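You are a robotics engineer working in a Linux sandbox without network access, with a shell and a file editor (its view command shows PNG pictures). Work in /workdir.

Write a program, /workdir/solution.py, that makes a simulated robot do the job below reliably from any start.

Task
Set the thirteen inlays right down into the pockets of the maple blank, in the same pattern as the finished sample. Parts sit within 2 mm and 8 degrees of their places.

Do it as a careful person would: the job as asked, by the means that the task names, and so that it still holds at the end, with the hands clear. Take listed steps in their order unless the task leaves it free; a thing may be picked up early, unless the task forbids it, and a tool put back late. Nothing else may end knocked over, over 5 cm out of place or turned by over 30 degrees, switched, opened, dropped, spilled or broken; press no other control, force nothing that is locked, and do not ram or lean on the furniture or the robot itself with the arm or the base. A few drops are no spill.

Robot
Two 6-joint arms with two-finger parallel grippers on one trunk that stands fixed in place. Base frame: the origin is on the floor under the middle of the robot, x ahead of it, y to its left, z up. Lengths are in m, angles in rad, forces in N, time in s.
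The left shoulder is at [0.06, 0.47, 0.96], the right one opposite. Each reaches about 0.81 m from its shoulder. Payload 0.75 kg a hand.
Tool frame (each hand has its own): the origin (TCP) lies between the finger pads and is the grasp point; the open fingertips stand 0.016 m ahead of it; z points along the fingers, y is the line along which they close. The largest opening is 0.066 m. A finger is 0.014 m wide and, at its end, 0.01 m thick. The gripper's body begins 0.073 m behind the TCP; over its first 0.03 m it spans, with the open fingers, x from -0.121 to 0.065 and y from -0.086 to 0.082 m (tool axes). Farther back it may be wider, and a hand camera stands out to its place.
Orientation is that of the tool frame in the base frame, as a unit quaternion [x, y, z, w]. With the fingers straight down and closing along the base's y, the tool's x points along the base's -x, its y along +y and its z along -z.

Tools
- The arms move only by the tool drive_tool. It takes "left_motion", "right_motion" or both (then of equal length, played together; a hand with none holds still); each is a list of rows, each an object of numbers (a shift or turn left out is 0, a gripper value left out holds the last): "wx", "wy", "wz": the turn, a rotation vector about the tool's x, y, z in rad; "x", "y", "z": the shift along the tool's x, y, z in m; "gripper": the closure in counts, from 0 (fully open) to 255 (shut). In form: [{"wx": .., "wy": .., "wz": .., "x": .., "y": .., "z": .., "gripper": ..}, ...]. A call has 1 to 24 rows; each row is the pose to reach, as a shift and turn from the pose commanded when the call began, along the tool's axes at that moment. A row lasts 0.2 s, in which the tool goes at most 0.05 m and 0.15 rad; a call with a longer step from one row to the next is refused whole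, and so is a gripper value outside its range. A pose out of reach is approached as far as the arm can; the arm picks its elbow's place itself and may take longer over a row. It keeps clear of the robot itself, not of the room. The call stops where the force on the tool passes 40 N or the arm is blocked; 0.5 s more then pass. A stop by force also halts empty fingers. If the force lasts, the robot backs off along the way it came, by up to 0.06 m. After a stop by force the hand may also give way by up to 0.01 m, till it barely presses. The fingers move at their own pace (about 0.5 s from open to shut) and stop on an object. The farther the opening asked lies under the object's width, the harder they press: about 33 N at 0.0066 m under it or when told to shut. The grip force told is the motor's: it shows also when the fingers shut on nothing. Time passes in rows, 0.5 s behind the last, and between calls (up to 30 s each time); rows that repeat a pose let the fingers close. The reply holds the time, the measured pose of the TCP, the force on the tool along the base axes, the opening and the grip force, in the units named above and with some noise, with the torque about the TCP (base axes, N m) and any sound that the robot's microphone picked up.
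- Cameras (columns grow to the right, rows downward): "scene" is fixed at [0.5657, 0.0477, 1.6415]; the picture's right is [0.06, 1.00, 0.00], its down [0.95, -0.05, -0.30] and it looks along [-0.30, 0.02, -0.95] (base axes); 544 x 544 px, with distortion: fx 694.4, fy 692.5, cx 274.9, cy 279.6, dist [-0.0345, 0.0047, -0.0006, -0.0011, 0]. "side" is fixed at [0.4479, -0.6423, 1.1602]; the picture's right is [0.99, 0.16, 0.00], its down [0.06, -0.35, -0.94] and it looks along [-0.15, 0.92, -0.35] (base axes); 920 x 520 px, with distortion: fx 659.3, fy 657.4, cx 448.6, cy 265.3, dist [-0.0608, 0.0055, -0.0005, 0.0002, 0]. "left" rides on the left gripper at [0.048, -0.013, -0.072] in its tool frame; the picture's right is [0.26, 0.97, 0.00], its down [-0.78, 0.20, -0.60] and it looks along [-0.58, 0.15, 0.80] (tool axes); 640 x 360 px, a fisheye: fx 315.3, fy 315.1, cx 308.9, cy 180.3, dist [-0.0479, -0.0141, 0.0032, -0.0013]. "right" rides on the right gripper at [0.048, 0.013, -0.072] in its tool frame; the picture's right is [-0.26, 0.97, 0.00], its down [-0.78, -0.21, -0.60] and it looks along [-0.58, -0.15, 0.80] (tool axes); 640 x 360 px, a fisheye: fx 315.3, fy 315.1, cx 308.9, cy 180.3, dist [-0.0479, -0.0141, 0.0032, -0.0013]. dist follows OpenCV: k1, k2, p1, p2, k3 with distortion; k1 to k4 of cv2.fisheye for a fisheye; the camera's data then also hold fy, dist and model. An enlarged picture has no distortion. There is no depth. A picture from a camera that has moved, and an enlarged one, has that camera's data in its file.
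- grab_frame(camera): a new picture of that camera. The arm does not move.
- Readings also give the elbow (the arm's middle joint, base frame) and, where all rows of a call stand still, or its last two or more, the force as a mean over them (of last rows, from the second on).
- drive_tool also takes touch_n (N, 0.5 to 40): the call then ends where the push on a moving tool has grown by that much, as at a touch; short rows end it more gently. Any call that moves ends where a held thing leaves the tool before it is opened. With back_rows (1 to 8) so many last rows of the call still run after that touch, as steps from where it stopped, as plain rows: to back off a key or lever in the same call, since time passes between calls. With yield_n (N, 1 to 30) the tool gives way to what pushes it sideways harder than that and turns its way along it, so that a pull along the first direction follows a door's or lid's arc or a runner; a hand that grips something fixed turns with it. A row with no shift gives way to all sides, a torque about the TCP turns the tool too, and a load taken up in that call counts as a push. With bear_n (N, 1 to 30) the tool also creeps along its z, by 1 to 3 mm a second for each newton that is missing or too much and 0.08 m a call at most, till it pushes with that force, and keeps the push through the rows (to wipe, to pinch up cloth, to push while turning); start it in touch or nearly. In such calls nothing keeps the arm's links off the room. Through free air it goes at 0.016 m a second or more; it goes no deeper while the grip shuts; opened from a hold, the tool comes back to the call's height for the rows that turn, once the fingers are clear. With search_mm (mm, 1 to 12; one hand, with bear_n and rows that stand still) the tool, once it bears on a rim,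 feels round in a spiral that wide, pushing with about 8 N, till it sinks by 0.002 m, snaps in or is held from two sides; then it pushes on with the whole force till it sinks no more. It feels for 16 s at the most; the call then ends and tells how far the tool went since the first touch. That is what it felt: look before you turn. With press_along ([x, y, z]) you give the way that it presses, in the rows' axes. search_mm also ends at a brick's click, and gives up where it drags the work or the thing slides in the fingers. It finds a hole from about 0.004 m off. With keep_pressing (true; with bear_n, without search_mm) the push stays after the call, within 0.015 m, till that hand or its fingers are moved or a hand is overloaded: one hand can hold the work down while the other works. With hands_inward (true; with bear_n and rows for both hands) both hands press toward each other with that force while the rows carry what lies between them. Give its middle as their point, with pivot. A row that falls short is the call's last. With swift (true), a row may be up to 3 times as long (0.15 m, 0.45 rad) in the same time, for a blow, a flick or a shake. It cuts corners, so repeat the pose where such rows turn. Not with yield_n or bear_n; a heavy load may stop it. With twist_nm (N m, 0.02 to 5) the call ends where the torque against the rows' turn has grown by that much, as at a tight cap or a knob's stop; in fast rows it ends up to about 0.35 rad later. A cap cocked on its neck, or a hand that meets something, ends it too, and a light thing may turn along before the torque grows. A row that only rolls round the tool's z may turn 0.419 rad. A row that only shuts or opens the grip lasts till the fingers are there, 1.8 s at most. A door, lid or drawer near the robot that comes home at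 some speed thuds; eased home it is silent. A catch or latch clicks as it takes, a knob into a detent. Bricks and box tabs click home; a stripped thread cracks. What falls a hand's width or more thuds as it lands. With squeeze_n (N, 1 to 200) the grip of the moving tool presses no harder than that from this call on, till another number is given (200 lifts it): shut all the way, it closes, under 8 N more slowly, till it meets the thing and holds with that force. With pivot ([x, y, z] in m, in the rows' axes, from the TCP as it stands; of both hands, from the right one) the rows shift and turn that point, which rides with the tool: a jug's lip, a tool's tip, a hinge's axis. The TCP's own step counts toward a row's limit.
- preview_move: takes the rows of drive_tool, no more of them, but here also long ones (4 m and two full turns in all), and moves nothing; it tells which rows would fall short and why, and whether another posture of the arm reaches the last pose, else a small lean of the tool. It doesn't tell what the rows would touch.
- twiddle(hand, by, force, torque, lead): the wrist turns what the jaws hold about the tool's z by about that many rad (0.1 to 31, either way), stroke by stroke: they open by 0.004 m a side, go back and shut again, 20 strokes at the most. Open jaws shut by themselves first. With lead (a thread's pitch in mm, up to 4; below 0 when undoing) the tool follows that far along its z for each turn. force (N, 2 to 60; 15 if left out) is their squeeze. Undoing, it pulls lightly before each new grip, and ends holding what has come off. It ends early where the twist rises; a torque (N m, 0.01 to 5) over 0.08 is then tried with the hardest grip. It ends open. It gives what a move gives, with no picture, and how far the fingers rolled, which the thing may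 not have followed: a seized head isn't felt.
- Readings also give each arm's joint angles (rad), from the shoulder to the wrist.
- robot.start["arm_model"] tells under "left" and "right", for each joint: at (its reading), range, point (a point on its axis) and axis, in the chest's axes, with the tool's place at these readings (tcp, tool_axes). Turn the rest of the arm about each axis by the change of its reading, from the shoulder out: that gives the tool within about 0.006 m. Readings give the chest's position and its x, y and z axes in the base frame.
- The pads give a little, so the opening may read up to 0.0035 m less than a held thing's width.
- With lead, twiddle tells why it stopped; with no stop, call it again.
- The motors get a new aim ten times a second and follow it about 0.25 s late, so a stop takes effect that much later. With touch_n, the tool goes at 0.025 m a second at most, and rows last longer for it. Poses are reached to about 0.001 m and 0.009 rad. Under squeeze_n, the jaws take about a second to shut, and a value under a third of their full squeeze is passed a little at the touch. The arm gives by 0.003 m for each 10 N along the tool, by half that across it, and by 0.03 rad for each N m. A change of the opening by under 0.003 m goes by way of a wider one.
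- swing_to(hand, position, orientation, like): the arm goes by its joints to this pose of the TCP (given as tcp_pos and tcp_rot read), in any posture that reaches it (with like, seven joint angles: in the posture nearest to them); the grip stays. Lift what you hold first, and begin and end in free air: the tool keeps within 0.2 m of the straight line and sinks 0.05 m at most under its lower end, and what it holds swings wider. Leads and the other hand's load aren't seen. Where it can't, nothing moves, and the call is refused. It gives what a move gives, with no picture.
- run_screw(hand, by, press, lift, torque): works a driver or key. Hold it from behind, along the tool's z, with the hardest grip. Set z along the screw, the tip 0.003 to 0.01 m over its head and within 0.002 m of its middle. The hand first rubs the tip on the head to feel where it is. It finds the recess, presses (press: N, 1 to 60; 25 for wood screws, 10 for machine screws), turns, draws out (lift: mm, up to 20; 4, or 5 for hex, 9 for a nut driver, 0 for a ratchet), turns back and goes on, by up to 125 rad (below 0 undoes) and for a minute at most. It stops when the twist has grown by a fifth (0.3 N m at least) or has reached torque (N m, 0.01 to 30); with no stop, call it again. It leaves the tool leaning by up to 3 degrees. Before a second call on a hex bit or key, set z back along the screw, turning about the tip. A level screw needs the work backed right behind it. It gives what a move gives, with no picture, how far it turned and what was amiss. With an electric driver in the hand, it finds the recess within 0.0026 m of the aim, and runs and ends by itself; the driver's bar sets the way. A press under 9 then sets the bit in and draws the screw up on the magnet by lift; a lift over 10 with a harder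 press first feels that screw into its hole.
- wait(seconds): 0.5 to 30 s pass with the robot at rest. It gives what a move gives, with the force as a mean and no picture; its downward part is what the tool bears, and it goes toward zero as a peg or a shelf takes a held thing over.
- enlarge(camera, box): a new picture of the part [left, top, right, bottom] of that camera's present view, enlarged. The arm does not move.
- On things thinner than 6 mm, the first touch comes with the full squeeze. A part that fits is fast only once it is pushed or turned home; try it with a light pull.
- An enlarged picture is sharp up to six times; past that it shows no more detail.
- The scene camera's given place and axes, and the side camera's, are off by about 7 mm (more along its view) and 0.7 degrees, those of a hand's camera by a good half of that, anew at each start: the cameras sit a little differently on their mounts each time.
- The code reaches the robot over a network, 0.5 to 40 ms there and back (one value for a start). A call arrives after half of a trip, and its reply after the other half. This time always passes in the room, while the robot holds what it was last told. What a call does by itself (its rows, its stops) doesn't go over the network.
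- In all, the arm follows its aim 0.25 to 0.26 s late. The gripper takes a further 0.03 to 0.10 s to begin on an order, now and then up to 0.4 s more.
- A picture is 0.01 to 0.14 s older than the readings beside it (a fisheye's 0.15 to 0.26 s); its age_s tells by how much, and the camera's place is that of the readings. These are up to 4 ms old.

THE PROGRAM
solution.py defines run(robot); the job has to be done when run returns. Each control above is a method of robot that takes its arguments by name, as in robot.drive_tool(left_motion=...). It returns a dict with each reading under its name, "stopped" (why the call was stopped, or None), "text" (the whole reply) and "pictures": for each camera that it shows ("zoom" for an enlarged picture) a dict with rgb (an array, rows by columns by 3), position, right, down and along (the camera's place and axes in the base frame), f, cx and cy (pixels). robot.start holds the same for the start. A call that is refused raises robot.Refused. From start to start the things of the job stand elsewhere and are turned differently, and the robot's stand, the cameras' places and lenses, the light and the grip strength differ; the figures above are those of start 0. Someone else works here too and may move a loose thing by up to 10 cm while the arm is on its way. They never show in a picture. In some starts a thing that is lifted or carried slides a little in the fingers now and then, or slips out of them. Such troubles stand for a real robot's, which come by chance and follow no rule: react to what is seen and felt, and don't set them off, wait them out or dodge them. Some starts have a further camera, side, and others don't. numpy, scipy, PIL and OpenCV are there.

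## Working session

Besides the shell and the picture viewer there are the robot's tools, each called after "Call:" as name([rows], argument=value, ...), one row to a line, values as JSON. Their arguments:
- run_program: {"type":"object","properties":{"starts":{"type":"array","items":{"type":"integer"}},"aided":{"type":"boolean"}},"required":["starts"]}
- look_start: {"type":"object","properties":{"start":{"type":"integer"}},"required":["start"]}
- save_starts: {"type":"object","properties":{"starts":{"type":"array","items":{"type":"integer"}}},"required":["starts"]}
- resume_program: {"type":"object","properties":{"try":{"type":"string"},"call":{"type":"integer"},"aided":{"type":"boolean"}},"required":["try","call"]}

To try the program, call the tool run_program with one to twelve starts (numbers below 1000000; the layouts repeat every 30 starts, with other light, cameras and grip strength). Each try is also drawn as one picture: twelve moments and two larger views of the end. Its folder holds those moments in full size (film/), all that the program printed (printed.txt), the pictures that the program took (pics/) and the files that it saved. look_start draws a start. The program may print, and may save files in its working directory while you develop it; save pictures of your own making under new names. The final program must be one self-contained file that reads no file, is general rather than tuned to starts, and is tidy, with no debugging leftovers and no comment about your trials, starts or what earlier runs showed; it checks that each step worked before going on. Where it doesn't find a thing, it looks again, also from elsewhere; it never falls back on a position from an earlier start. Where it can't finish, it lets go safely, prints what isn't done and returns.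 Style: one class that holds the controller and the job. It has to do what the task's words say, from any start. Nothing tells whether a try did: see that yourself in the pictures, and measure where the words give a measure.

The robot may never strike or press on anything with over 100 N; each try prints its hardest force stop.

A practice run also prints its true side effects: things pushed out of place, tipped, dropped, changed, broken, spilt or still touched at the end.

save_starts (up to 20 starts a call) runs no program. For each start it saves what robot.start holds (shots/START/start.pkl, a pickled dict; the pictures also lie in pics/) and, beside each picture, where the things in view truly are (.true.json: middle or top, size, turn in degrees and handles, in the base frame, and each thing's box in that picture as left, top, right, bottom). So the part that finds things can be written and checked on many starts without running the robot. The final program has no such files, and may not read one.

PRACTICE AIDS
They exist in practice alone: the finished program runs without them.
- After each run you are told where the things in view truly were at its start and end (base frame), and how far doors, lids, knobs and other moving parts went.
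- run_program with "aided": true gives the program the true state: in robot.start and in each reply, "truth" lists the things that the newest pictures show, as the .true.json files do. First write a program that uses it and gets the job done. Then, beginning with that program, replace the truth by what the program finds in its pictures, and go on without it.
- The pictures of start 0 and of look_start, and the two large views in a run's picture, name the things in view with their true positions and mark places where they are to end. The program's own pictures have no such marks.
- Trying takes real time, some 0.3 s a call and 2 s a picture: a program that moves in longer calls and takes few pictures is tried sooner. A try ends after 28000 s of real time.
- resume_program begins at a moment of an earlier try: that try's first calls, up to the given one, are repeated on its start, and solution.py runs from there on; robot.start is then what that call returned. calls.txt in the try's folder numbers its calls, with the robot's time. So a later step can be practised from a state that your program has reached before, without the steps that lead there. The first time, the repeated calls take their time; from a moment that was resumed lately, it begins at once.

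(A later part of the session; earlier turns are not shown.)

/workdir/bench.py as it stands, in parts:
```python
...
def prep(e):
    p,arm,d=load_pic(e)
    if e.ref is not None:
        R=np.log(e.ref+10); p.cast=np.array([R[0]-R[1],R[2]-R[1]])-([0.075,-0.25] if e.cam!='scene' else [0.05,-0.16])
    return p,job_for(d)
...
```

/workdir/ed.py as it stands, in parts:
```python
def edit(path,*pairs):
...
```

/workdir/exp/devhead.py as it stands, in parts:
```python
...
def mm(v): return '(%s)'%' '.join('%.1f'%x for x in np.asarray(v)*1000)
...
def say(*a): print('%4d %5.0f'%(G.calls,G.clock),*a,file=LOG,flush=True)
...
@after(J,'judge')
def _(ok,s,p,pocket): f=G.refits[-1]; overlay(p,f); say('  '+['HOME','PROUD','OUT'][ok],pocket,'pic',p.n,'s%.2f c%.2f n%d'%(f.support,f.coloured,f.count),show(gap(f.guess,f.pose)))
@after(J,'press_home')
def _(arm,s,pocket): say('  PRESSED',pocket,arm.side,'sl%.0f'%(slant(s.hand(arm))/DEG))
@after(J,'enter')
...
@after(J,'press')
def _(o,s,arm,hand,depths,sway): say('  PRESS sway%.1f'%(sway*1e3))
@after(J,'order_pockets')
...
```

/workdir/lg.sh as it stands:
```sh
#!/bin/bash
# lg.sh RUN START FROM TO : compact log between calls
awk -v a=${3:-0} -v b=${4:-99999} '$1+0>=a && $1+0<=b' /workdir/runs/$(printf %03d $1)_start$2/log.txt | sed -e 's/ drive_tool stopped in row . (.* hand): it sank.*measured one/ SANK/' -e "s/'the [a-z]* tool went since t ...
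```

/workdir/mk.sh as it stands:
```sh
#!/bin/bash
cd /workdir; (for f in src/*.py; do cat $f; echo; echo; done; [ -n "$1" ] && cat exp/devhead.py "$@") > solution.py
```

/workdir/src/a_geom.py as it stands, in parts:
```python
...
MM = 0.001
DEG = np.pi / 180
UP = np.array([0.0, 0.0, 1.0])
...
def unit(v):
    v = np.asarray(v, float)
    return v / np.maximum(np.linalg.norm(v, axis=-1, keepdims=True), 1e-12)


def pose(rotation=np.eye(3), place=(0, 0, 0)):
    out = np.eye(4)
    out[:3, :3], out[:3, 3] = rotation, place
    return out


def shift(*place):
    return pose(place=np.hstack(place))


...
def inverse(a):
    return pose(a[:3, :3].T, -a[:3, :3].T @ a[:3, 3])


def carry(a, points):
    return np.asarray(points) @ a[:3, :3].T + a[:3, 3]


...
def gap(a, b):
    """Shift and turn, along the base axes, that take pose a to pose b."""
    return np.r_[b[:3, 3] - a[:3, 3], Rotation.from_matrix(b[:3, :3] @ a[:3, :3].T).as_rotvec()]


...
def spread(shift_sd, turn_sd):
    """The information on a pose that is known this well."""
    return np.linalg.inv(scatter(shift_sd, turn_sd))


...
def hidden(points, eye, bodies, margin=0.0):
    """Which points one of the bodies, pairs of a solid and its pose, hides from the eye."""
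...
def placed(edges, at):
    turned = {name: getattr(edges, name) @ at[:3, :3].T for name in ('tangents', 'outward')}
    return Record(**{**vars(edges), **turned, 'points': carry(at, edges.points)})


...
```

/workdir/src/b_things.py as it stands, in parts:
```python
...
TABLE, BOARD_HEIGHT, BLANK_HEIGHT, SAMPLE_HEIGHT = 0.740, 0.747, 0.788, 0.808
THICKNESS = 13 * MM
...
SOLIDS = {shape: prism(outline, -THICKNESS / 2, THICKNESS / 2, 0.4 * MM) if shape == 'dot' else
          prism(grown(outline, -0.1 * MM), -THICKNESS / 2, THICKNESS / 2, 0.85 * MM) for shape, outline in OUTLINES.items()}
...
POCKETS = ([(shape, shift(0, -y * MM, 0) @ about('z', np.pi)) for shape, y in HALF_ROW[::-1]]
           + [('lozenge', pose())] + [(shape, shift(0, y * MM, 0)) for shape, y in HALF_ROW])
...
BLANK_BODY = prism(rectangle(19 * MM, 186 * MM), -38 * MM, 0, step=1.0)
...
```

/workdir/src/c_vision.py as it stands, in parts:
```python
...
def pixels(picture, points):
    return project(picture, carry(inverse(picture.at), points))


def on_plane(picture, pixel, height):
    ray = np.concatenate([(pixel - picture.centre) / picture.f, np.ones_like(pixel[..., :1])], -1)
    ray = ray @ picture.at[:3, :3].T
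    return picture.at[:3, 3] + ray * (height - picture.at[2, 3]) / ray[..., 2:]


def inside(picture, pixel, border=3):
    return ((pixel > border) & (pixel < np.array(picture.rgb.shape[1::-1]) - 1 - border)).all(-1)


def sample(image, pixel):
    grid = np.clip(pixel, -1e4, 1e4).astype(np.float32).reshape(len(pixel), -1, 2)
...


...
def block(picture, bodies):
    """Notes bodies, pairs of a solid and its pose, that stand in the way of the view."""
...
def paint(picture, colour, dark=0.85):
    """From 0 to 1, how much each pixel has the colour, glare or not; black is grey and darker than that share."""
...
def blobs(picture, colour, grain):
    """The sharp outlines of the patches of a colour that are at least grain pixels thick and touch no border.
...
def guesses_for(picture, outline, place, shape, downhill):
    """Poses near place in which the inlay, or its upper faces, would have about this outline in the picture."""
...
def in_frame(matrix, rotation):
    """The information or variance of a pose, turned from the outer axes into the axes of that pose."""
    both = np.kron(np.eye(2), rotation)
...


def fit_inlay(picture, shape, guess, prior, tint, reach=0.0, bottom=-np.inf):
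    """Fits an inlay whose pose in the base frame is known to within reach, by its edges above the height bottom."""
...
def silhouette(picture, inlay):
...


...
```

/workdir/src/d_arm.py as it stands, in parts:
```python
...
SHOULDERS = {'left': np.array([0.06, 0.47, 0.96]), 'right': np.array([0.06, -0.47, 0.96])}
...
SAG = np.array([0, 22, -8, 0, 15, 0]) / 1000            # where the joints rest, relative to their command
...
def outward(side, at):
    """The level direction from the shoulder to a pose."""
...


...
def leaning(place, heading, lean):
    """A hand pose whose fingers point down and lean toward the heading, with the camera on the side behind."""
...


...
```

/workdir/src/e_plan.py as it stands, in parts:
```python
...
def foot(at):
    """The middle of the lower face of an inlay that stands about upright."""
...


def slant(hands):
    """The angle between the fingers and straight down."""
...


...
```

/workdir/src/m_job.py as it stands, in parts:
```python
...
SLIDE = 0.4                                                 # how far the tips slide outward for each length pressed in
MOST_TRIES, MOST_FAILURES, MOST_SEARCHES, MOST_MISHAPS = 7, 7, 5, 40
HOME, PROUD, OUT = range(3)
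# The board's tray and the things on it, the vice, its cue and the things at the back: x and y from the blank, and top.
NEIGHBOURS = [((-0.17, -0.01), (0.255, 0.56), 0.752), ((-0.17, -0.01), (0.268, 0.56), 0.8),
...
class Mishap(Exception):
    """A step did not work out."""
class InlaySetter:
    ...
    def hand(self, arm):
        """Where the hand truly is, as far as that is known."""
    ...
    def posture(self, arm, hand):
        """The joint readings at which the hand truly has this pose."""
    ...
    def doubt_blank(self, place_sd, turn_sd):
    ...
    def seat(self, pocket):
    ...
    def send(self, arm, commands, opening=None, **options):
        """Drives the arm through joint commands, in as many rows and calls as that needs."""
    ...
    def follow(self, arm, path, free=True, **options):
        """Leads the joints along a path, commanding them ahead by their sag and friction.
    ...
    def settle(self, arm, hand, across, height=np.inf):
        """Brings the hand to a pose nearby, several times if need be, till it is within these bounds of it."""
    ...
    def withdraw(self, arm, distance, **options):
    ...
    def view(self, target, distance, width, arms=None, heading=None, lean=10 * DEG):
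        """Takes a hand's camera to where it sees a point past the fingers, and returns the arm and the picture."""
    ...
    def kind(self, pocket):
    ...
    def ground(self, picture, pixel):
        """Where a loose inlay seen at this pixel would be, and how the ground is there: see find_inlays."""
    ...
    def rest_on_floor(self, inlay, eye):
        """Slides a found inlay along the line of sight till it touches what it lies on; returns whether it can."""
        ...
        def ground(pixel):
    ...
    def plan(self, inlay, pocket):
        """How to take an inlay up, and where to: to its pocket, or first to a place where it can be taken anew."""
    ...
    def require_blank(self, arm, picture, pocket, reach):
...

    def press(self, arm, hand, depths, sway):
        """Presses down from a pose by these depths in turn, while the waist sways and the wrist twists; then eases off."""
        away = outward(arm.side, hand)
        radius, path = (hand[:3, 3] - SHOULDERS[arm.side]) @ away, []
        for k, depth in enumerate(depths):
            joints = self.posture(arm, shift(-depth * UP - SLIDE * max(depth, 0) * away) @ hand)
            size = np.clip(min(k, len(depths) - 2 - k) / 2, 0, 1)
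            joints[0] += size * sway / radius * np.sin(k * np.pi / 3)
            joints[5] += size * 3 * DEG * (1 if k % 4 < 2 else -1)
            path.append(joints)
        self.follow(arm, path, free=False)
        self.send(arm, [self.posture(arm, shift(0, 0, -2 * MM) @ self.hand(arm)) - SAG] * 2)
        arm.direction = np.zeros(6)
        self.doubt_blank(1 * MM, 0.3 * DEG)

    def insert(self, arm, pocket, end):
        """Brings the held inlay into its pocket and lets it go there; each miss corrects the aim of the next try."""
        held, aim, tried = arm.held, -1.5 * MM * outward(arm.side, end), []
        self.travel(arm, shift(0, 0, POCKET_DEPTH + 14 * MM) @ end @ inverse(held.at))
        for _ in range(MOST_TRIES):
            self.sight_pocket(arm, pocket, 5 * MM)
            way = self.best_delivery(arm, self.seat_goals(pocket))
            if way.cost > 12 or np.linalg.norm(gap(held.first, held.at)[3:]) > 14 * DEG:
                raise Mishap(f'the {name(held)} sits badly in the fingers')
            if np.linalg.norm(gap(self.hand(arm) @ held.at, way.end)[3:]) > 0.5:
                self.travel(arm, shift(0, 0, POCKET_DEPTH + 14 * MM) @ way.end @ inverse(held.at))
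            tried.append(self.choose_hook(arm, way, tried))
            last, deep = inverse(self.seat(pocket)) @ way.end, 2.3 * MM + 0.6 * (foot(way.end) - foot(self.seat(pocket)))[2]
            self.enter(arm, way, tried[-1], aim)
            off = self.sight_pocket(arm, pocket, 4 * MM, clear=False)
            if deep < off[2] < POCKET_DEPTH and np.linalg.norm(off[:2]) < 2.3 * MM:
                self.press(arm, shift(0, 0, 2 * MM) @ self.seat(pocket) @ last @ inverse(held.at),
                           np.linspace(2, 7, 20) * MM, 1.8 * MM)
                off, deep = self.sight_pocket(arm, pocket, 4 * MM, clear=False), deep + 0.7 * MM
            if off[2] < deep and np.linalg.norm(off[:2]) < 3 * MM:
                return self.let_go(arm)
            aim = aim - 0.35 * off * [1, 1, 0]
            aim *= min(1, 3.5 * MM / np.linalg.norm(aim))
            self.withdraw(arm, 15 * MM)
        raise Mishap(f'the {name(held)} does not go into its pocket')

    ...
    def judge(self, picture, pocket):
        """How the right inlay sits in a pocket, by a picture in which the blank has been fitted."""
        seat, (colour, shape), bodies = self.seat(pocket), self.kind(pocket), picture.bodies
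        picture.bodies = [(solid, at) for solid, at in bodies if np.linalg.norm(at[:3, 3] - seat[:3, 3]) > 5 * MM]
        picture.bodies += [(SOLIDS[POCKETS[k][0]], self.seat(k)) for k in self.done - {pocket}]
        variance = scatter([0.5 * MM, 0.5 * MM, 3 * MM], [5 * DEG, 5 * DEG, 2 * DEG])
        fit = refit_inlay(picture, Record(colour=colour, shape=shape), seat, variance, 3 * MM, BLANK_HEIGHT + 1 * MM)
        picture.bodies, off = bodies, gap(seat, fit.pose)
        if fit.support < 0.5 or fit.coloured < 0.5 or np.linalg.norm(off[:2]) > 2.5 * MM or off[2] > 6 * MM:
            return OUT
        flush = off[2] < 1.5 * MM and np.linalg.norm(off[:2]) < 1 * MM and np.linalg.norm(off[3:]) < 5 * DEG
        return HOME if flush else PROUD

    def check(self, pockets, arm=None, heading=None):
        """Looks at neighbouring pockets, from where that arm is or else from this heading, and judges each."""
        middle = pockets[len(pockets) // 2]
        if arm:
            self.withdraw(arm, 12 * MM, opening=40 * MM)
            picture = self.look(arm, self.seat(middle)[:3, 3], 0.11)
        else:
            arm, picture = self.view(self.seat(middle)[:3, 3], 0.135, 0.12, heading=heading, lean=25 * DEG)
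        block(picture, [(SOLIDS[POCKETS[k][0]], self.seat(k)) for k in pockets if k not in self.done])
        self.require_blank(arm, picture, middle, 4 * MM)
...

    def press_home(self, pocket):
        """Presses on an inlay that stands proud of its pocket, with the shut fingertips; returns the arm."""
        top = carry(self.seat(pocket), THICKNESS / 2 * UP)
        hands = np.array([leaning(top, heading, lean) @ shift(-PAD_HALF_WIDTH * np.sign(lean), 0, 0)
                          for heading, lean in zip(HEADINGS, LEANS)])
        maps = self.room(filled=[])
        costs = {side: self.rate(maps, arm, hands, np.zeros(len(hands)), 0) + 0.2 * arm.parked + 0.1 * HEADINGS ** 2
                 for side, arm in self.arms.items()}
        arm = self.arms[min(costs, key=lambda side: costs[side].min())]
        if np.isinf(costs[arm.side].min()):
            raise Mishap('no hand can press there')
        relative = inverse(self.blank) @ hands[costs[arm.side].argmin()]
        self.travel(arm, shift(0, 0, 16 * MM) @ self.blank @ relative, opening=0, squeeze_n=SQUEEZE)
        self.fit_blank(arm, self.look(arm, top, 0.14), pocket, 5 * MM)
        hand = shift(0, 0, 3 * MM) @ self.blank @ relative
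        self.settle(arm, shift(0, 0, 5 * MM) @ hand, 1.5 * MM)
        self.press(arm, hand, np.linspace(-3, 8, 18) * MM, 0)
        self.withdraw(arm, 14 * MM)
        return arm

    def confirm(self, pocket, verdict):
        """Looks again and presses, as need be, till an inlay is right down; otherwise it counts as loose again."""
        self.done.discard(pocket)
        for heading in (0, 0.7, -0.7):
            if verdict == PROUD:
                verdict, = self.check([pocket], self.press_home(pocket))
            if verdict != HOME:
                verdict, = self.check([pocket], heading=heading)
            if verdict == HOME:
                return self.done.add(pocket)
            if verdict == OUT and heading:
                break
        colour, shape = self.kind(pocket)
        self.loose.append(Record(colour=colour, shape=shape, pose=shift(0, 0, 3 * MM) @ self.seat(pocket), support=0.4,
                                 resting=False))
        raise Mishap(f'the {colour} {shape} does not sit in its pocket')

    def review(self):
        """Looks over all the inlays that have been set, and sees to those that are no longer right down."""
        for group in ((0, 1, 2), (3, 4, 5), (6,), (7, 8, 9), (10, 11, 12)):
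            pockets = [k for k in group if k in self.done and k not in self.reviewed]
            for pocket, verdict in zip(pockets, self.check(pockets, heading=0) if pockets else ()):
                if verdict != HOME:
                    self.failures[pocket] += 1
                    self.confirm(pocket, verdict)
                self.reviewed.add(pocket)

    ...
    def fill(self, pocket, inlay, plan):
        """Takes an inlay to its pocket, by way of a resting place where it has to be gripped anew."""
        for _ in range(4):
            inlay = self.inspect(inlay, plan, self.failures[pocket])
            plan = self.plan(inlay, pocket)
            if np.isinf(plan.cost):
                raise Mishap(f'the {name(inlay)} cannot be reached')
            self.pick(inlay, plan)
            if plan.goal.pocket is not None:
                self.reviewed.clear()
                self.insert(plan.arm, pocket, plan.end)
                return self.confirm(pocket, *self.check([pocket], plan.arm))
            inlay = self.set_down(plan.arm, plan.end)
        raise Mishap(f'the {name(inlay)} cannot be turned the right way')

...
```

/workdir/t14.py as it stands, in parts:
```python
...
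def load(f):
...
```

```bash
cd /workdir && cat ed.py && cat > /tmp/e1.py <<'EOF'
from ed import edit
edit('src/m_job.py',
"HOME, PROUD, OUT = range(3)\n", "",
('    def press(self, arm, hand, depths, sway):', '    def insert(self'),
'''    def press(self, arm, hand, depths, sway=0.0, drag=np.zeros(3)):
        """Presses down from a pose by these depths in turn, swaying, twisting and at last dragging; then eases off."""
        away = outward(arm.side, hand)
        radius, path = (hand[:3, 3] - SHOULDERS[arm.side]) @ away, []
        for k, depth in enumerate(depths):
            aside = drag * np.clip(3 * k / len(depths) - 1.3, 0, 1) - SLIDE * max(depth, 0) * away
            joints = self.posture(arm, shift(aside - depth * UP) @ hand)
            size = np.clip(min(k, len(depths) - 2 - k) / 2, 0, 1)
            joints[0] += size * sway / radius * np.sin(k * np.pi / 3)
            joints[5] += size * 3 * DEG * (1 if k % 4 < 2 else -1)
            path.append(joints)
        self.follow(arm, path, free=False)
        self.send(arm, [self.posture(arm, shift(0, 0, -2 * MM) @ self.hand(arm)) - SAG] * 2)
        arm.direction = np.zeros(6)
        self.doubt_blank(1 * MM, 0.3 * DEG)

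''',
("        picture.bodies, off = bodies, gap(seat, fit.pose)", '    def press_home(self'),
'''        picture.bodies, off = bodies, gap(seat, fit.pose)
        aside, tilt = np.linalg.norm(off[:2]), np.linalg.norm(off[3:])
        near = fit.support > 0.8 and fit.coloured > 0.5 and aside < 2.5 * MM and -1.2 * MM < off[2] < 6 * MM
        home = near and aside < 1 * MM and off[2] < 1.2 * MM and tilt < 4 * DEG
        return Record(home=home, proud=near and not home and tilt < 20 * DEG, pose=fit.pose)

    def check(self, pockets, heading):
        """Looks slantwise at neighbouring pockets, from this heading, and judges each."""
        middle = pockets[len(pockets) // 2]
        arm, picture = self.view(self.seat(middle)[:3, 3], 0.135, 0.12, heading=heading, lean=25 * DEG)
        block(picture, [(SOLIDS[POCKETS[k][0]], self.seat(k)) for k in pockets if k not in self.done])
        self.require_blank(arm, picture, middle, 4 * MM)
        return [self.judge(picture, k) for k in pockets]

''',
('    def press_home(self, pocket):', "        hands = np.array([leaning(top"),
'''    def press_home(self, pocket, at):
        """Presses with the shut fingertips on an inlay that stands proud, and drags it off the rim if it rests there."""
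        top = carry(self.seat(pocket), THICKNESS / 2 * UP)
        astray = (foot(at) - foot(self.seat(pocket))) * [1, 1, 0]
''',
('''        hand = shift(0, 0, 3 * MM) @ self.blank @ relative''', '    def review(self'),
'''        hand = shift(0, 0, 3 * MM) @ self.blank @ relative
        self.settle(arm, shift(0, 0, 5 * MM) @ hand, 1.5 * MM)
        self.press(arm, hand, np.minimum(np.linspace(-3, 12, 22), 8) * MM,
                   drag=-2 * astray * (np.linalg.norm(astray) > 1.4 * MM))
        self.withdraw(arm, 14 * MM)

    def confirm(self, pocket):
        """Looks, and presses if need be, till an inlay is right down; otherwise it counts as loose again."""
        self.done.discard(pocket)
        misses = 0
        for heading in (0, 0.7, -0.7, 0.35):
            verdict, = self.check([pocket], heading)
            if verdict.home:
                return self.done.add(pocket)
            misses += not verdict.proud
            if misses == 3 or heading == 0.35:
                break
            if verdict.proud:
                self.press_home(pocket, verdict.pose)
        colour, shape = self.kind(pocket)
        self.loose.append(Record(colour=colour, shape=shape, pose=shift(0, 0, 3 * MM) @ self.seat(pocket), support=0.4,
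                                 resting=False))
        raise Mishap(f'the {colour} {shape} does not sit in its pocket')

''',
'''self.check(pockets, heading=0) if pockets else ()):
                if verdict != HOME:
                    self.failures[pocket] += 1
                    self.confirm(pocket, verdict)''','''self.check(pockets, -0.3) if pockets else ()):
                if not verdict.home:
                    self.failures[pocket] += 1
                    self.confirm(pocket)''',
"return self.confirm(pocket, *self.check([pocket], plan.arm))","return self.confirm(pocket)")
edit('exp/devhead.py',
"say('  '+['HOME','PROUD','OUT'][ok],pocket","say('  '+('HOME' if ok.home else 'PROUD' if ok.proud else 'OUT'),pocket",
"def _(arm,s,pocket): say('  PRESSED',pocket,arm.side,'sl%.0f'%(slant(s.hand(arm))/DEG))","def _(o,s,pocket,at): say('  PRESSED',pocket,mm(foot(at)-foot(s.seat(pocket))))",
"def _(o,s,arm,hand,depths,sway): say","def _(o,s,arm,hand,depths,sway=0,drag=0): say")
EOF
PYTHONPATH=. python3 /tmp/e1.py && grep -n "def press_home" -A8 src/m_job.py | head -20; grep -E "MISHAP|found|SEARCH|survey|overview" runs/021_start165/log.txt | sed -e 's/  */ /g' | cut -c1-130 | awk 'NR<=22 || /MISHAP|SEARCH|survey/' | head -70
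```

```text
def edit(path,*pairs):
    s=open('/workdir/'+path).read()
    for a,b in zip(pairs[::2],pairs[1::2]):
        if isinstance(a,tuple):
            i=s.index(a[0]); k=s.index(a[1],i+1) if a[1] else len(s); s=s[:i]+b+s[k:]
        else:
            assert s.count(a)==1,(s.count(a),a); s=s.replace(a,b)
    open('/workdir/'+path,'w').write(s)
882:    def press_home(self, pocket, at):
883-        """Presses with the shut fingertips on an inlay that stands proud, and drags it off the rim if it rests there."""
884-        top = carry(self.seat(pocket), THICKNESS / 2 * UP)
885-        astray = (foot(at) - foot(self.seat(pocket))) * [1, 1, 0]
886-        hands = np.array([leaning(top, heading, lean) @ shift(-PAD_HALF_WIDTH * np.sign(lean), 0, 0)
887-                          for heading, lean in zip(HEADINGS, LEANS)])
888-        maps = self.room(filled=[])
889-        costs = {side: self.rate(maps, arm, hands, np.zeros(len(hands)), 0) + 0.2 * arm.parked + 0.1 * HEADINGS ** 2
890-                 for side, arm in self.arms.items()}
 38 71 overview pic 13 cast [-0.0372 0. ]
 40 80 found pic 13 teal lozenge (356.5 65.4 753.5) t0 y-100 s0.93
 40 80 found pic 13 red arrow (408.0 125.1 753.5) t0 y170 s0.98
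 40 80 found pic 13 red arrow (407.1 176.7 753.5) t0 y-175 s0.97
 40 80 found pic 13 teal bar (442.7 -52.7 743.9) t90 y-106 s0.95
 40 80 found pic 13 purple diamond (331.2 158.7 747.5) t90 y85 s0.84
 40 80 found pic 13 teal bar (409.8 21.6 753.5) t0 y-99 s0.97
 40 80 found pic 13 black bar (333.3 197.0 749.3) t18 y8 s0.82
 40 80 found pic 13 black bar (365.6 -117.2 753.5) t0 y146 s0.97
 40 80 found pic 13 purple diamond (335.0 -46.9 749.1) t85 y107 s0.68
 40 80 found pic 13 red dot (408.9 73.4 753.5) t0 y151 s0.98
 40 80 found pic 13 red dot (455.6 -85.4 746.5) t0 y150 s0.91
 40 80 found pic 13 black bar (338.4 113.7 751.9) t80 y-15 s0.78
 40 80 found pic 13 black dot (365.7 -5.3 753.5) t0 y169 s0.99
 40 80 found pic 13 black bar (337.2 120.5 752.3) t75 y-20 s0.55
 40 80 survey 14 lacking {('black', 'dot')}
 42 114 found pic 15 red arrow (407.6 125.4 753.5) t0 y170 s0.99
 42 114 found pic 15 red arrow (407.0 177.1 753.5) t0 y-175 s0.99
 42 114 found pic 15 black bar (333.1 197.5 749.5) t19 y8 s0.81
 42 114 found pic 15 purple diamond (331.2 159.3 747.5) t90 y84 s0.83
 42 114 found pic 15 red dot (408.2 74.2 753.5) t0 y171 s0.98
 42 114 found pic 15 black bar (338.3 113.5 751.9) t81 y-142 s0.70
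 42 114 SEARCHED 16 lacking set()
 383 945 SEARCHED 5 lacking set()
 383 945 SEARCHED 5 lacking set()
 383 945 SEARCHED 5 lacking set()
 383 945 SEARCHED 5 lacking set()
```

```bash
cd /workdir && grep -E "found pic (1[4-9]|2[01]) |plan|SEARCH" runs/021_start165/log.txt | sed -e 's/  */ /g' | grep -E "black|SEARCH" | cut -c1-130 | uniq | head -40; cat bview.py | head -30; cat bench.py blist.py | head -90; cat ds.py
```

```text
 42 114 found pic 15 black bar (333.1 197.5 749.5) t19 y8 s0.81
 42 114 found pic 15 black bar (338.3 113.5 751.9) t81 y-142 s0.70
 42 114 found pic 15 black dot (579.3 320.6 746.0) t90 y43 s0.82
 42 114 found pic 15 black bar (474.4 205.4 751.3) t56 y120 s0.83
 42 114 found pic 15 black bar (337.8 120.0 751.9) t80 y-163 s0.60
 42 114 SEARCHED 16 lacking set()
 65 167 plan 4 black bar (365.6 -117.2 753.5) t0 y146 s0.97 cost 0.4 right w8 slant 30>30 roll -0 seat
 69 184 plan 4 black bar (364.9 -116.6 753.5) t0 y146 s0.96 cost 0.4 right w8 slant 30>30 roll -0 seat
 138 334 plan 8 black bar (474.4 205.4 751.3) t56 y120 s0.83 cost inf
 163 387 plan 8 black bar (474.4 205.4 751.3) t56 y120 s0.83 cost inf
 163 387 plan 11 black dot (579.3 320.6 746.0) t90 y43 s0.82 cost inf
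 226 543 plan 1 black dot (365.7 -5.3 753.5) t0 y169 s0.99 cost 0.1 right w12 slant 18>18 roll 0 seat
 228 549 plan 1 black dot (363.7 -5.8 753.5) t0 y173 s0.85 cost 0.1 right w12 slant 18>18 roll -0 seat
 291 705 plan 8 black bar (474.4 205.4 751.3) t56 y120 s0.83 cost inf
 291 705 plan 11 black dot (579.3 320.6 746.0) t90 y43 s0.82 cost inf
 313 762 plan 8 black bar (474.4 205.4 751.3) t56 y120 s0.83 cost inf
 313 762 plan 11 black dot (579.3 320.6 746.0) t90 y43 s0.82 cost inf
 335 825 plan 8 black bar (474.4 205.4 751.3) t56 y120 s0.83 cost inf
 335 825 plan 11 black dot (579.3 320.6 746.0) t90 y43 s0.82 cost inf
 383 945 plan 8 black bar (474.4 205.4 751.3) t56 y120 s0.83 cost inf
 383 945 plan 11 black dot (579.3 320.6 746.0) t90 y43 s0.82 cost inf
 383 945 SEARCHED 5 lacking set()
 383 945 plan 8 black bar (474.4 205.4 751.3) t56 y120 s0.83 cost inf
 383 945 plan 11 black dot (579.3 320.6 746.0) t90 y43 s0.82 cost inf
 383 945 SEARCHED 5 lacking set()
 383 945 plan 8 black bar (474.4 205.4 751.3) t56 y120 s0.83 cost inf
 383 945 plan 11 black dot (579.3 320.6 746.0) t90 y43 s0.82 cost inf
 383 945 SEARCHED 5 lacking set()
 383 945 plan 8 black bar (474.4 205.4 751.3) t56 y120 s0.83 cost inf
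 383 945 plan 11 black dot (579.3 320.6 746.0) t90 y43 s0.82 cost inf
 383 945 SEARCHED 5 lacking set()
 383 945 plan 8 black bar (474.4 205.4 751.3) t56 y120 s0.83 cost inf
 383 945 plan 11 black dot (579.3 320.6 746.0) t90 y43 s0.82 cost inf
 397 1004 plan 8 black bar (474.4 205.4 751.3) t56 y120 s0.83 cost inf
 397 1004 plan 11 black dot (579.3 320.6 746.0) t90 y43 s0.82 cost inf
# bview.py RUN_S:pic[:x,y] ... -> /tmp/m.png  (detector replay, crop round x,y in mm)
from bench import *
E=pickle.load(open('ds.pkl','rb')); ims=[]
def go(a):
    w=a.split(':'); r=w[0].replace('_','_start'); e=next(e for e in E if e.run==r and e.n==int(w[1])); p,j=prep(e)
    if len(w)>2:
        c=np.r_[np.array(w[2].split(','),float)*MM,.75]; f=j.note_inlays(p,c,0.04); q=pixels(p,c); h=int(0.03*p.f/np.linalg.norm(p.at[:3,3]-c)); s=max(1,round(200/h))
    else: f=j.note_inlays(p); s=1
    p.rgb=(255*(p.rgb/255.)**.7).astype(np.uint8); im=draw(p,f,s)
    if len(w)>2: im=cv2.getRectSubPix(im,(2*h*s,2*h*s),tuple(map(float,q*s)))
    print(a,[(name(x),'%.2f'%x.support,'t%.0f'%np.degrees(np.arccos(min(1,abs(x.pose[2,2]))))) for x in f],'bench',carry(inverse(j.bench),c).round(3) if len(w)>2 else '')
    return im
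with mp.Pool(2) as pool: ims=pool.map(go,sys.argv[1:])
mont(ims,'/tmp/m.png',min(len(ims),5),300 if len(ims)>3 else 600,sys.argv[1:])
# bench.py TAG [filter] : detector benchmark
from ds import *
import multiprocessing as mp, collections
PATTERN=['red','black','teal','purple','black','red','teal','red','black','purple','teal','black','red']
def job_for(d):
    j=InlaySetter.__new__(InlaySetter); j.state=np.zeros(27); j.state[24:]=twist(d['blank'])[[0,1,5]]
    j.board,j.bench,j.sample,j.done=d['board'],d['bench'],d['sample'],d['done']; j.colours=PATTERN; j.loose=[]; j.phantoms=[]; return j
def prep(e):
    p,arm,d=load_pic(e)
    if e.ref is not None:
        R=np.log(e.ref+10); p.cast=np.array([R[0]-R[1],R[2]-R[1]])-([0.075,-0.25] if e.cam!='scene' else [0.05,-0.16])
    return p,job_for(d)
def one(e):
    p,j=prep(e); t0=time.process_time(); found=j.note_inlays(p); dt=time.process_time()-t0; res=[]; used=set()
    for t in e.truth:
        px=pixels(p,t.c+np.array([[a,b,c] for a in(-.014,0,.014) for b in(-.014,0,.014) for c in(-.005,.007)]))
        vis=inside(p,px,2).all() and sample(p.free.astype(np.float32),px).min()>0.9 and not hidden(t.c[None]-[0,0,.004],p.at[:3,3],[(BLANK_BODY,j.blank)])[0]
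        m=[k for k,f in enumerate(found) if np.linalg.norm((f.pose[:3,3]-t.c)[:2])<0.011 and kind_of(f)==(t.colour,t.shape)]; used|=set(m)
        if m: f=found[m[0]]; tl=np.degrees(np.arccos(min(1,abs(f.pose[2,2])))); res.append(('ok' if abs(tl-min(t.tilt,180-t.tilt))<12 else 'tilt',vis,t.colour,t.shape,f.support,tl,t.tilt,t.c))
        elif vis: res.append(('miss',vis,t.colour,t.shape,0,0,t.tilt,t.c))
    for k,f in enumerate(found):
        if k not in used: res.append(('false',True,f.colour,f.shape,f.support,np.degrees(np.arccos(min(1,abs(f.pose[2,2])))),0,f.pose[:3,3]))
    return e.run,e.n,e.cam,p.rgb.shape[0]*1.0/p.f*np.linalg.norm(p.at[2,3]-.75),dt,res
def report(R):
    for cam in ('scene','close','wide'):
        X=[r for r in R if (r[2]=='scene')==(cam=='scene') and (cam=='scene' or (r[3]<0.17)==(cam=='close'))]
        c=collections.Counter(x[0] for r in X for x in r[5] if x[1])
        print(cam,len(X),dict(c),'strong false',sum(x[0]=='false' and x[4]>.7 for r in X for x in r[5]),'weak ok',sum(x[0]=='ok' and x[1] and x[4]<.7 for r in X for x in r[5]),'cpu %.1f'%np.mean([r[4] for r in X] or [0]))
if __name__=='__main__':
    E=pickle.load(open('ds.pkl','rb')); cnt=collections.Counter(); S=[]
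    for e in E:
        cnt[e.run,e.cam=='scene']+=1
        if cnt[e.run,e.cam=='scene']<=(2 if e.cam=='scene' else 40) and (len(sys.argv)<3 or re.search(sys.argv[2],e.run+' '+e.cam)): S.append(e)
    with mp.Pool(2) as pool: R=pool.map(one,S,4)
    pickle.dump(R,open(f'/tmp/bench_{sys.argv[1]}.pkl','wb')); report(R)
import pickle,sys,numpy as np,collections
from bench import report
R=pickle.load(open(f'/tmp/bench_{sys.argv[1]}.pkl','rb')); kinds=sys.argv[2].split(',')
rel={}
def released(run):
    if run not in rel: rel[run]=[np.array([float(x.strip('()')) for x in w[7:10]])/1e3 for w in map(str.split,open(f'runs/{run}/log.txt')) if len(w)>9 and w[2]=='fingers' and w[3]!='0.0']
    return rel[run]
for r in R: r[5][:]=[x for x in r[5] if not(x[0]=='false' and x[4]>0.75 and any(np.linalg.norm((x[7]-q)[:2])<0.02 for q in released(r[0])))]
report(R); G=collections.defaultdict(list)
for r in R:
    for x in r[5]:
        if x[0] in kinds and x[1]: G[r[0],x[0],x[2],x[3],tuple((x[7][:2]/0.02).round())].append((r[1],r[2][0],x))
for k,v in G.items():
    x=v[0][2]; print(k[0].replace('_start',' '),k[1],k[2],k[3],(x[7]*1e3).round().astype(int),'t%.0f/%.0f'%(x[5],x[6]),' '.join('%d%s'%a[:2]+(':%.2f'%a[2][4] if a[2][4] else '') for a in v[:4]))
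# labelled pictures from earlier runs
from dev import *
import os,re
def truth_of(layout):
    out={}
    for f in glob.glob(f'/workdir/shots/{layout}/pics/*.true.json'):
        for t in json.load(open(f))['things']:
            w=t['name'].split()
            if w[-1]=='inlay' and t['centre'][2]<0.775: out[tuple(np.round(t['centre'],3))]=Record(colour=w[0],shape=w[1],c=np.array(t['centre']),tilt=t['tilt'],top=t['foot_top_z'][1])
    res=[]
    for t in out.values():
        if all(np.linalg.norm(t.c-o.c)>0.004 for o in res): res.append(t)
    return res
SPOTS=np.array([[x*MM,y*MM,0] for x in (-15,15) for y in np.arange(-150,151,10) if abs(abs(y)-46)>8 and abs(abs(y)-96)>8])
def build(r):
    start=int(r.split('start')[1]); left=truth_of(start%30); pics=[]; refs={}; seen=set(); known=set()
    lines=[l.split() for l in open(f'/workdir/runs/{r}/log.txt')]
    for w in lines:
        if len(w)>4 and w[3]=='pic' and w[2] in('blank','track','held') : known.add(int(w[4]))
        if len(w)>5 and w[4]=='pic': known.add(int(w[5]))
    grips=[(int(w[0]),np.array([float(x.strip('()')) for x in w[7:10]])*MM) for w in lines if len(w)>9 and w[2]=='fingers' and w[3]=='0.0']
    for f in sorted(glob.glob(f'/workdir/runs/{r}/k[0-9]*.pkl')):
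        n=int(f[-7:-4])
        if n in known and n>12: continue
        d=pickle.load(open(f,'rb')); cam=d['arm'].get('side','scene')
        if n in known or cam=='scene':
            if cam not in refs or len(refs[cam])<(4 if cam!='scene' else 1):
                p,arm,d=kpic(r,n); px=pixels(p,carry(d['blank'],SPOTS)); k=inside(p,px)
                if k.sum()>6: refs.setdefault(cam,[]).append(np.median(sample(p.rgb.astype(np.float32),px[k]),0))
            if n in known: continue
        if n<12 and cam!='scene' or d['board'] is None: continue
        rem=[t for t in left if all(np.linalg.norm((t.c-g)[:2])>0.02 for c,g in grips if c<=d['call'])]
        pics.append(Record(run=r,n=n,cam=cam,truth=rem,all=len(rem)==len(left)))
    for p in pics: p.ref=np.median(refs[p.cam],0) if p.cam in refs else None
    return pics
def load_pic(e):
    p,arm,d=kpic(e.run,e.n)
    if e.cam!='scene': block(p,fingers(p.at@inverse(arm.mount),arm.opening))
    return p,arm,d
if __name__=='__main__':
    out=[]
    for r in sorted(os.listdir('runs')):
        if r[:3]>='017' and r[:3]!='018' or r=='014_start1' or r=='015_start12':
            if os.path.exists(f'runs/{r}/log.txt'):
                x=build(r); out+=x; print(r,len(x),sum(p.cam=='scene' for p in x),len(truth_of(int(r.split('start')[1])%30)),end=' | ')
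    pickle.dump(out,open('ds.pkl','wb'))
```

```bash
cd /workdir && time python3 ds.py | tail -c 600; echo; python3 bview.py 021_165:13:338,117 021_165:15:338,117 021_165:15:474,205 021_165:15:579,320 021_157:130 2>&1 | cut -c1-250; ./lg.sh 21 157 340 470 | grep -v -E "blank pic|held pic" | cut -c1-140 | head -40
```

```text
3 | 019_start38 36 8 13 | 019_start45 37 6 13 | 020_start122 18 2 13 | 020_start123 20 2 13 | 020_start124 39 3 13 | 020_start126 18 1 13 | 020_start127 29 2 13 | 020_start128 22 5 13 | 020_start130 15 1 13 | 020_start134 44 6 13 | 020_start135 31 2 13 | 020_start140 24 2 13 | 020_start144 28 3 13 | 020_start147 29 3 13 | 021_start153 21 2 13 | 021_start154 49 5 13 | 021_start156 22 3 13 | 021_start157 27 4 13 | 021_start158 24 3 13 | 021_start160 24 4 13 | 021_start164 25 4 13 | 021_start165 21 1 13 | 021_start170 22 2 13 | 021_start172 22 3 13 | 021_start174 37 8 13 | 021_start177 24 3 13 | 
021_165:15:338,117 [('black bar', '0.70', 't81'), ('black bar', '0.60', 't80')] bench [-0.168  0.081 -0.038]
021_165:15:474,205 [('black bar', '0.83', 't56')] bench [-0.032  0.169 -0.038]
021_165:15:579,320 [('black dot', '0.82', 't90')] bench [ 0.073  0.283 -0.038]
021_165:13:338,117 [('purple diamond', '0.84', 't90'), ('black bar', '0.78', 't80'), ('black bar', '0.55', 't75')] bench [-0.168  0.081 -0.038]
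021_157:130 [('black bar', '0.58', 't90')] bench 
 341 752 fingers 26.0 -> 26.1 hand (512.4 68.2 755.2)
 346 770 found pic 98 red arrow (515.2 65.2 753.5) t0 y-79 s0.89
 346 770 found pic 98 black dot (492.3 39.6 748.0) t19 y-129 s0.55
 346 770 plan 12 red arrow (515.2 65.2 753.5) t0 y-79 s0.89 cost 1.6 left w26 slant 30>30 roll -0 seat
 348 777 track pic 99 s0.97 c1.00 n90 [-0.6 0.1 -0.0 |0.1 0.0 0.6] z 753.5
 357 790 track pic 100 s0.89 c1.00 n90 [0.5 0.2 -0.2 |-0.0 -0.0 0.2] z 753.3
 358 791 fingers 0.0 -> 24.6 hand (517.5 59.7 757.2)
 364 811 off (0.8 -2.8 17.3) tilt 1.2
 366 815 off (-0.3 0.2 15.1) tilt 18.7
 367 823 ENTER arrow 12 left sl32 tilt13 wend0 down17 pull14 aim (-1.5 0.0 0.0) F [-6. -1. 4.]
 368 823 RESULT (-0.3 0.0 -0.8) tilt 1.3
 369 825 fingers 38.0 -> 37.8 hand (610.7 115.3 792.3)
 372 828 HOME 12 pic 104 s0.87 c1.00 n60 [0.2 0.1 0.4 |-0.6 1.3 0.2]
 372 828 plan 11 black dot (492.3 39.6 748.0) t19 y-129 s0.55 cost 0.5 left w12 slant 14>30 roll 7 seat
 375 839 found pic 105 black dot (492.7 39.4 753.5) t0 y149 s0.92
 377 846 found pic 106 black dot (492.7 39.0 753.5) t0 y169 s0.96
 377 846 plan 11 black dot (492.7 39.0 753.5) t0 y169 s0.96 cost 0.6 left w12 slant 30>30 roll 0 seat
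 379 851 track pic 107 s0.96 c1.00 n56 [0.4 1.0 -0.0 |0.0 -0.0 -0.0] z 753.5
 387 862 track pic 108 s0.96 c1.00 n56 [-0.4 1.3 -0.2 |0.0 -0.0 -0.1] z 753.3
 392 869 track pic 109 s0.95 c1.00 n57 [-0.0 -1.4 0.1 |0.0 -0.0 -0.1] z 753.3
 393 870 fingers 0.0 -> 10.8 hand (493.0 37.5 755.4)
 396 875 off (0.9 -3.0 15.2) tilt 0.6
 398 879 off (1.5 1.9 14.9) tilt 19.6
 399 886 ENTER dot 11 left sl31 tilt13 wend0 down4 pull4 aim (-1.5 0.0 0.0) F [-6. -1. 4.]
 400 886 RESULT (2.2 -2.8 5.9) tilt 0.6
 402 888 off (-1.3 -5.8 14.9) tilt 0.7
 404 894 off (2.1 -0.7 20.1) tilt 19.5
 406 898 off (0.3 1.5 16.0) tilt 19.6
 407 904 ENTER dot 11 left sl31 tilt13 wend0 down64 pull64 aim (-2.3 1.0 0.0) F [-10. -2. 5.]
 408 904 RESULT (0.2 0.1 -0.0) tilt 0.4
 409 906 fingers 24.0 -> 24.0 hand (608.3 89.2 792.6)
 412 909 HOME 11 pic 117 s0.87 c1.00 n30 [0.1 0.1 -0.1 |-1.0 0.6 -0.0]
 412 909 plan 0 red arrow (486.3 90.4 753.5) t0 y175 s0.98 cost 2.3 right w14 slant 43>42 roll 9 seat
 417 921 found pic 118 red arrow (484.4 88.9 753.5) t0 y175 s0.89
 417 921 plan 0 red arrow (484.4 88.9 753.5) t0 y175 s0.89 cost 2.1 right w14 slant 38>36 roll 10 seat
 421 936 track pic 119 s0.92 c0.99 n92 [3.3 1.4 -0.2 |0.0 -0.1 -0.1] z 753.3
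 424 940 track pic 120 s0.98 c0.74 n88 [-3.0 0.9 0.0 |-0.0 -0.0 -0.2] z 753.3
 426 941 track pic 121 s0.98 c0.66 n90 [1.1 -0.9 -0.1 |-0.0 0.0 -0.2] z 753.3
 427 943 fingers 0.0 -> 13.3 hand (487.4 99.4 758.7)
 430 949 off (-0.5 1.8 19.3) tilt 0.6
real	0m16.668s
user	0m14.162s
sys	0m2.371s
```

View /tmp/m.png

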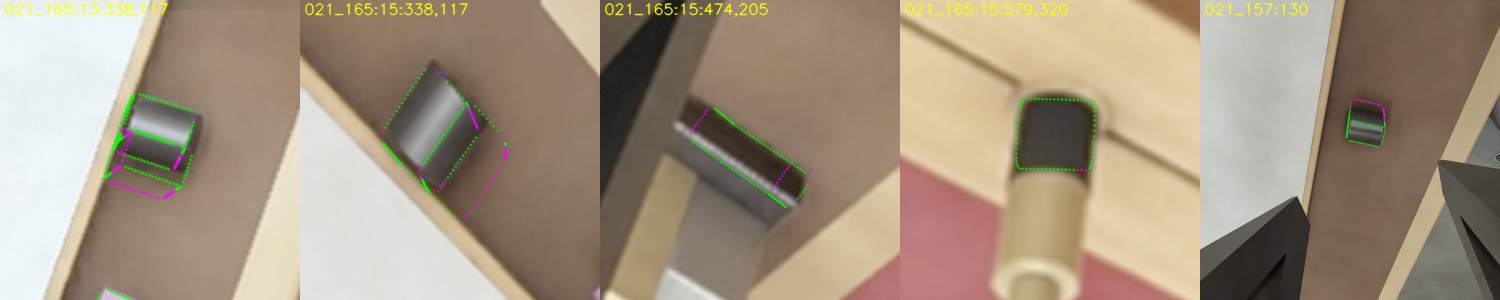

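```bash
cd /workdir && cat > cands.py <<'EOF'
# cands.py : dumps all candidate fits of the benchmark pictures -> cands.pkl
from bench import *
import bench
src=open('/workdir/src/c_vision.py').read()
def all_fits(picture,kinds,ground):
    middle = on_plane(picture, np.array(picture.rgb.shape[1::-1]) / 2, TABLE)
    scale, found = picture.f / carry(inverse(picture.at), middle)[2], []
    for colour in sorted({colour for colour, _ in kinds}):
        tint = paint(picture, colour)
        for b,outline in enumerate(blobs(picture, colour, 3 * MM * scale)):
            place, downhill = ground((outline.min(0) + outline.max(0)) / 2)
            if place is None: continue
            size = np.sqrt(cv2.contourArea(outline)) * carry(inverse(picture.at), place)[2] / picture.f
            guesses = [guess for kind, shape in kinds if kind == colour and 6.5 * MM < size < 40 * MM for guess in guesses_for(picture, outline, place, shape, downhill)]
            guesses.sort(key=lambda guess: guess.cost)
            for rank,guess in enumerate(guesses[:12]):
                if guess.cost < min(2 * guesses[0].cost + 0.6 * MM, 2 * MM):
                    tilt = 0.3 * DEG if guess.resting else 10 * DEG
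                    prior = spread([20 * MM, 20 * MM, 3 * MM], [tilt, tilt, 10 * DEG])
                    fit = fit_inlay(picture, guess.shape, guess.at, in_frame(prior, guess.at[:3, :3]), tint)
                    if fit.support>0.4 and fit.coloured>0.4:
                        f=Record(colour=colour,shape=guess.shape,resting=guess.resting,pose=fit.pose,support=fit.support,count=fit.count,evidence=fit.evidence,coloured=fit.coloured,merit=fit.merit,cost=guess.cost,rank=rank,size=size,
                          propped=bool(propped(guess.shape,fit.pose[:3,:3],downhill)),free=downhill is None,step=downhill is not None and downhill.any())
                        f.hull=silhouette(picture,f)
                        seen=placed(fit.edges,fit.at); L=np.linalg.norm(np.cross(seen.tangents, unit(seen.points)), axis=1); r=fit.edges.rim
                        f.crease=L[~r].sum(); f.crease_hits=(L*fit.hits)[~r].sum()
                        m=np.zeros(tint.shape,np.uint8); cv2.fillConvexPoly(m,np.round(f.hull).astype(np.int32),1); m=cv2.erode(m,np.ones((3,3),np.uint8),iterations=max(1,int(0.8*MM*scale)))
                        m=(m>0)&picture.free; f.filled=tint[m].mean() if m.any() else 0; f.area=m.sum()/scale**2*1e6
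                        found.append(f)
    return found
def one(e):
    p,j=prep(e); kinds=sorted({j.kind(k) for k in range(13)})
    found=all_fits(p,kinds,lambda px:j.ground(p,px))
    for f in found: f.ok=j.rest_on_floor(f,p.at[:3,3]); f.bench=carry(inverse(j.bench),f.pose[:3,3]); f.onblank=carry(inverse(j.blank),f.pose[:3,3]); del f.variance
    for t in e.truth:
        px=pixels(p,t.c+np.array([[a,b,c] for a in(-.014,0,.014) for b in(-.014,0,.014) for c in(-.005,.007)]))
        t.vis=inside(p,px,2).all() and sample(p.free.astype(np.float32),px).min()>0.9 and not hidden(t.c[None]-[0,0,.004],p.at[:3,3],[(BLANK_BODY,j.blank)])[0]
    cam='scene' if e.cam=='scene' else 'close' if p.rgb.shape[0]*1.0/p.f*np.linalg.norm(p.at[2,3]-.75)<0.17 else 'wide'
    return Record(run=e.run,n=e.n,cam=cam,truth=[Record(**vars(t)) for t in e.truth],fits=found)
if __name__=='__main__':
    E=pickle.load(open('ds.pkl','rb')); cnt=collections.Counter(); S=[]
    for e in E:
        cnt[e.run,e.cam=='scene']+=1
        if cnt[e.run,e.cam=='scene']<=(2 if e.cam=='scene' else 40): S.append(e)
    print(len(S),flush=True)
    with mp.Pool(2) as pool: R=pool.map(one,S,1)
    pickle.dump(R,open('cands.pkl','wb'))
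EOF
(time python3 cands.py) > cands.log 2>&1 &
cd /workdir; ./lg.sh 21 157 430 700 | grep -v -E "blank pic|held pic|off \(|ENTER|RESULT" | cut -c1-140 | head -70
```

```text
 435 962 fingers 26.0 -> 25.7 hand (601.6 -154.9 794.4)
 438 965 HOME 0 pic 125 s0.75 c0.99 n54 [-0.0 -0.0 -1.1 |0.6 -0.1 -0.1]
 438 965 plan 1 black dot (446.2 -71.9 746.0) t90 y-87 s0.89 cost 3.0 right w12 slant 24>52 roll 5 rest (492.6 -51.0 754.7) t14
 440 973 found pic 126 black dot (444.4 -72.4 746.0) t90 y93 s0.78
 440 973 plan 1 black dot (444.4 -72.4 746.0) t90 y93 s0.78 cost 3.0 right w12 slant 25>52 roll -5 rest (492.6 -51.0 754.7) t14
 445 995 track pic 127 s0.82 c1.00 n56 [-0.7 -1.3 -0.2 |-0.0 -0.0 0.2] z 745.8
 449 1000 track pic 128 s0.37 c1.00 n56 [0.9 -1.4 -0.3 |-0.0 -0.0 0.1] z 745.6
 449 1000 MISHAP the black dot is not under the hand
 458 1006 overview pic 129 cast [ 0.0133 -0.0127]
 458 1006 found pic 129 black dot (446.2 -71.9 746.0) t90 y-87 s0.89
 458 1006 survey 1 lacking set()
 458 1006 plan 1 black dot (446.2 -71.9 746.0) t90 y-87 s0.89 cost 3.2 right w12 slant 24>52 roll 5 rest (492.6 -51.0 754.7) t14
 461 1021 found pic 130 black bar (445.1 -78.3 750.9) t90 y-15 s0.58
 465 1037 found pic 131 black bar (444.1 -68.3 750.9) t90 y-31 s0.57
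 465 1037 MISHAP the black dot is not where it was seen
 474 1044 overview pic 132 cast [ 0.0133 -0.0127]
 474 1044 survey 0 lacking {('black', 'dot')}
 476 1053 found pic 133 black dot (683.2 260.9 746.0) t90 y44 s0.80
 476 1053 found pic 133 black bar (577.0 149.5 750.9) t88 y175 s0.86
 476 1053 SEARCHED 2 lacking set()
 476 1053 plan 1 black dot (683.2 260.9 746.0) t90 y44 s0.80 cost inf
 476 1053 SEARCHED 2 lacking set()
 476 1053 plan 1 black dot (683.2 260.9 746.0) t90 y44 s0.80 cost inf
 476 1053 SEARCHED 2 lacking set()
 476 1053 plan 1 black dot (683.2 260.9 746.0) t90 y44 s0.80 cost inf
 476 1053 SEARCHED 2 lacking set()
 476 1053 plan 1 black dot (683.2 260.9 746.0) t90 y44 s0.80 cost inf
 476 1053 SEARCHED 2 lacking set()
 476 1053 plan 1 black dot (683.2 260.9 746.0) t90 y44 s0.80 cost inf
 481 1081 HOME 0 pic 134 s0.97 c1.00 n49 [-0.2 -0.1 0.1 |-0.4 -1.1 -0.2]
 481 1081 HOME 2 pic 134 s0.86 c1.00 n46 [-0.1 0.2 -0.1 |-0.6 -0.2 -0.4]
 483 1085 HOME 3 pic 135 s0.91 c1.00 n55 [-0.2 -0.1 -0.4 |0.1 0.4 -0.3]
 483 1085 HOME 4 pic 135 s0.97 c1.00 n42 [-0.0 -0.1 -0.0 |0.6 -0.2 -0.2]
 483 1085 HOME 5 pic 135 s0.98 c1.00 n29 [-0.1 -0.0 -0.6 |0.9 -1.0 -0.0]
 485 1088 HOME 6 pic 136 s0.96 c1.00 n60 [-0.1 0.1 -0.1 |-0.3 -1.2 -0.6]
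 487 1091 HOME 7 pic 137 s0.98 c1.00 n31 [-0.2 0.3 -0.8 |-0.3 -1.4 -0.1]
 487 1091 HOME 8 pic 137 s0.92 c1.00 n39 [-0.1 0.2 -0.4 |-0.3 -0.3 0.1]
 487 1091 HOME 9 pic 137 s0.95 c1.00 n51 [-0.3 0.2 -0.5 |-0.1 -0.9 0.1]
 492 1101 HOME 10 pic 138 s0.88 c1.00 n46 [-0.1 0.1 0.2 |0.2 -0.3 -0.3]
 492 1101 HOME 11 pic 138 s0.99 c1.00 n30 [-0.0 0.1 0.0 |0.3 -0.2 -0.0]
 492 1101 HOME 12 pic 138 s0.97 c1.00 n50 [-0.1 0.4 -0.2 |0.2 -1.0 0.3]
 492 1101 plan 1 black dot (683.2 260.9 746.0) t90 y44 s0.80 cost inf
 496 1113 END cpu 220
```

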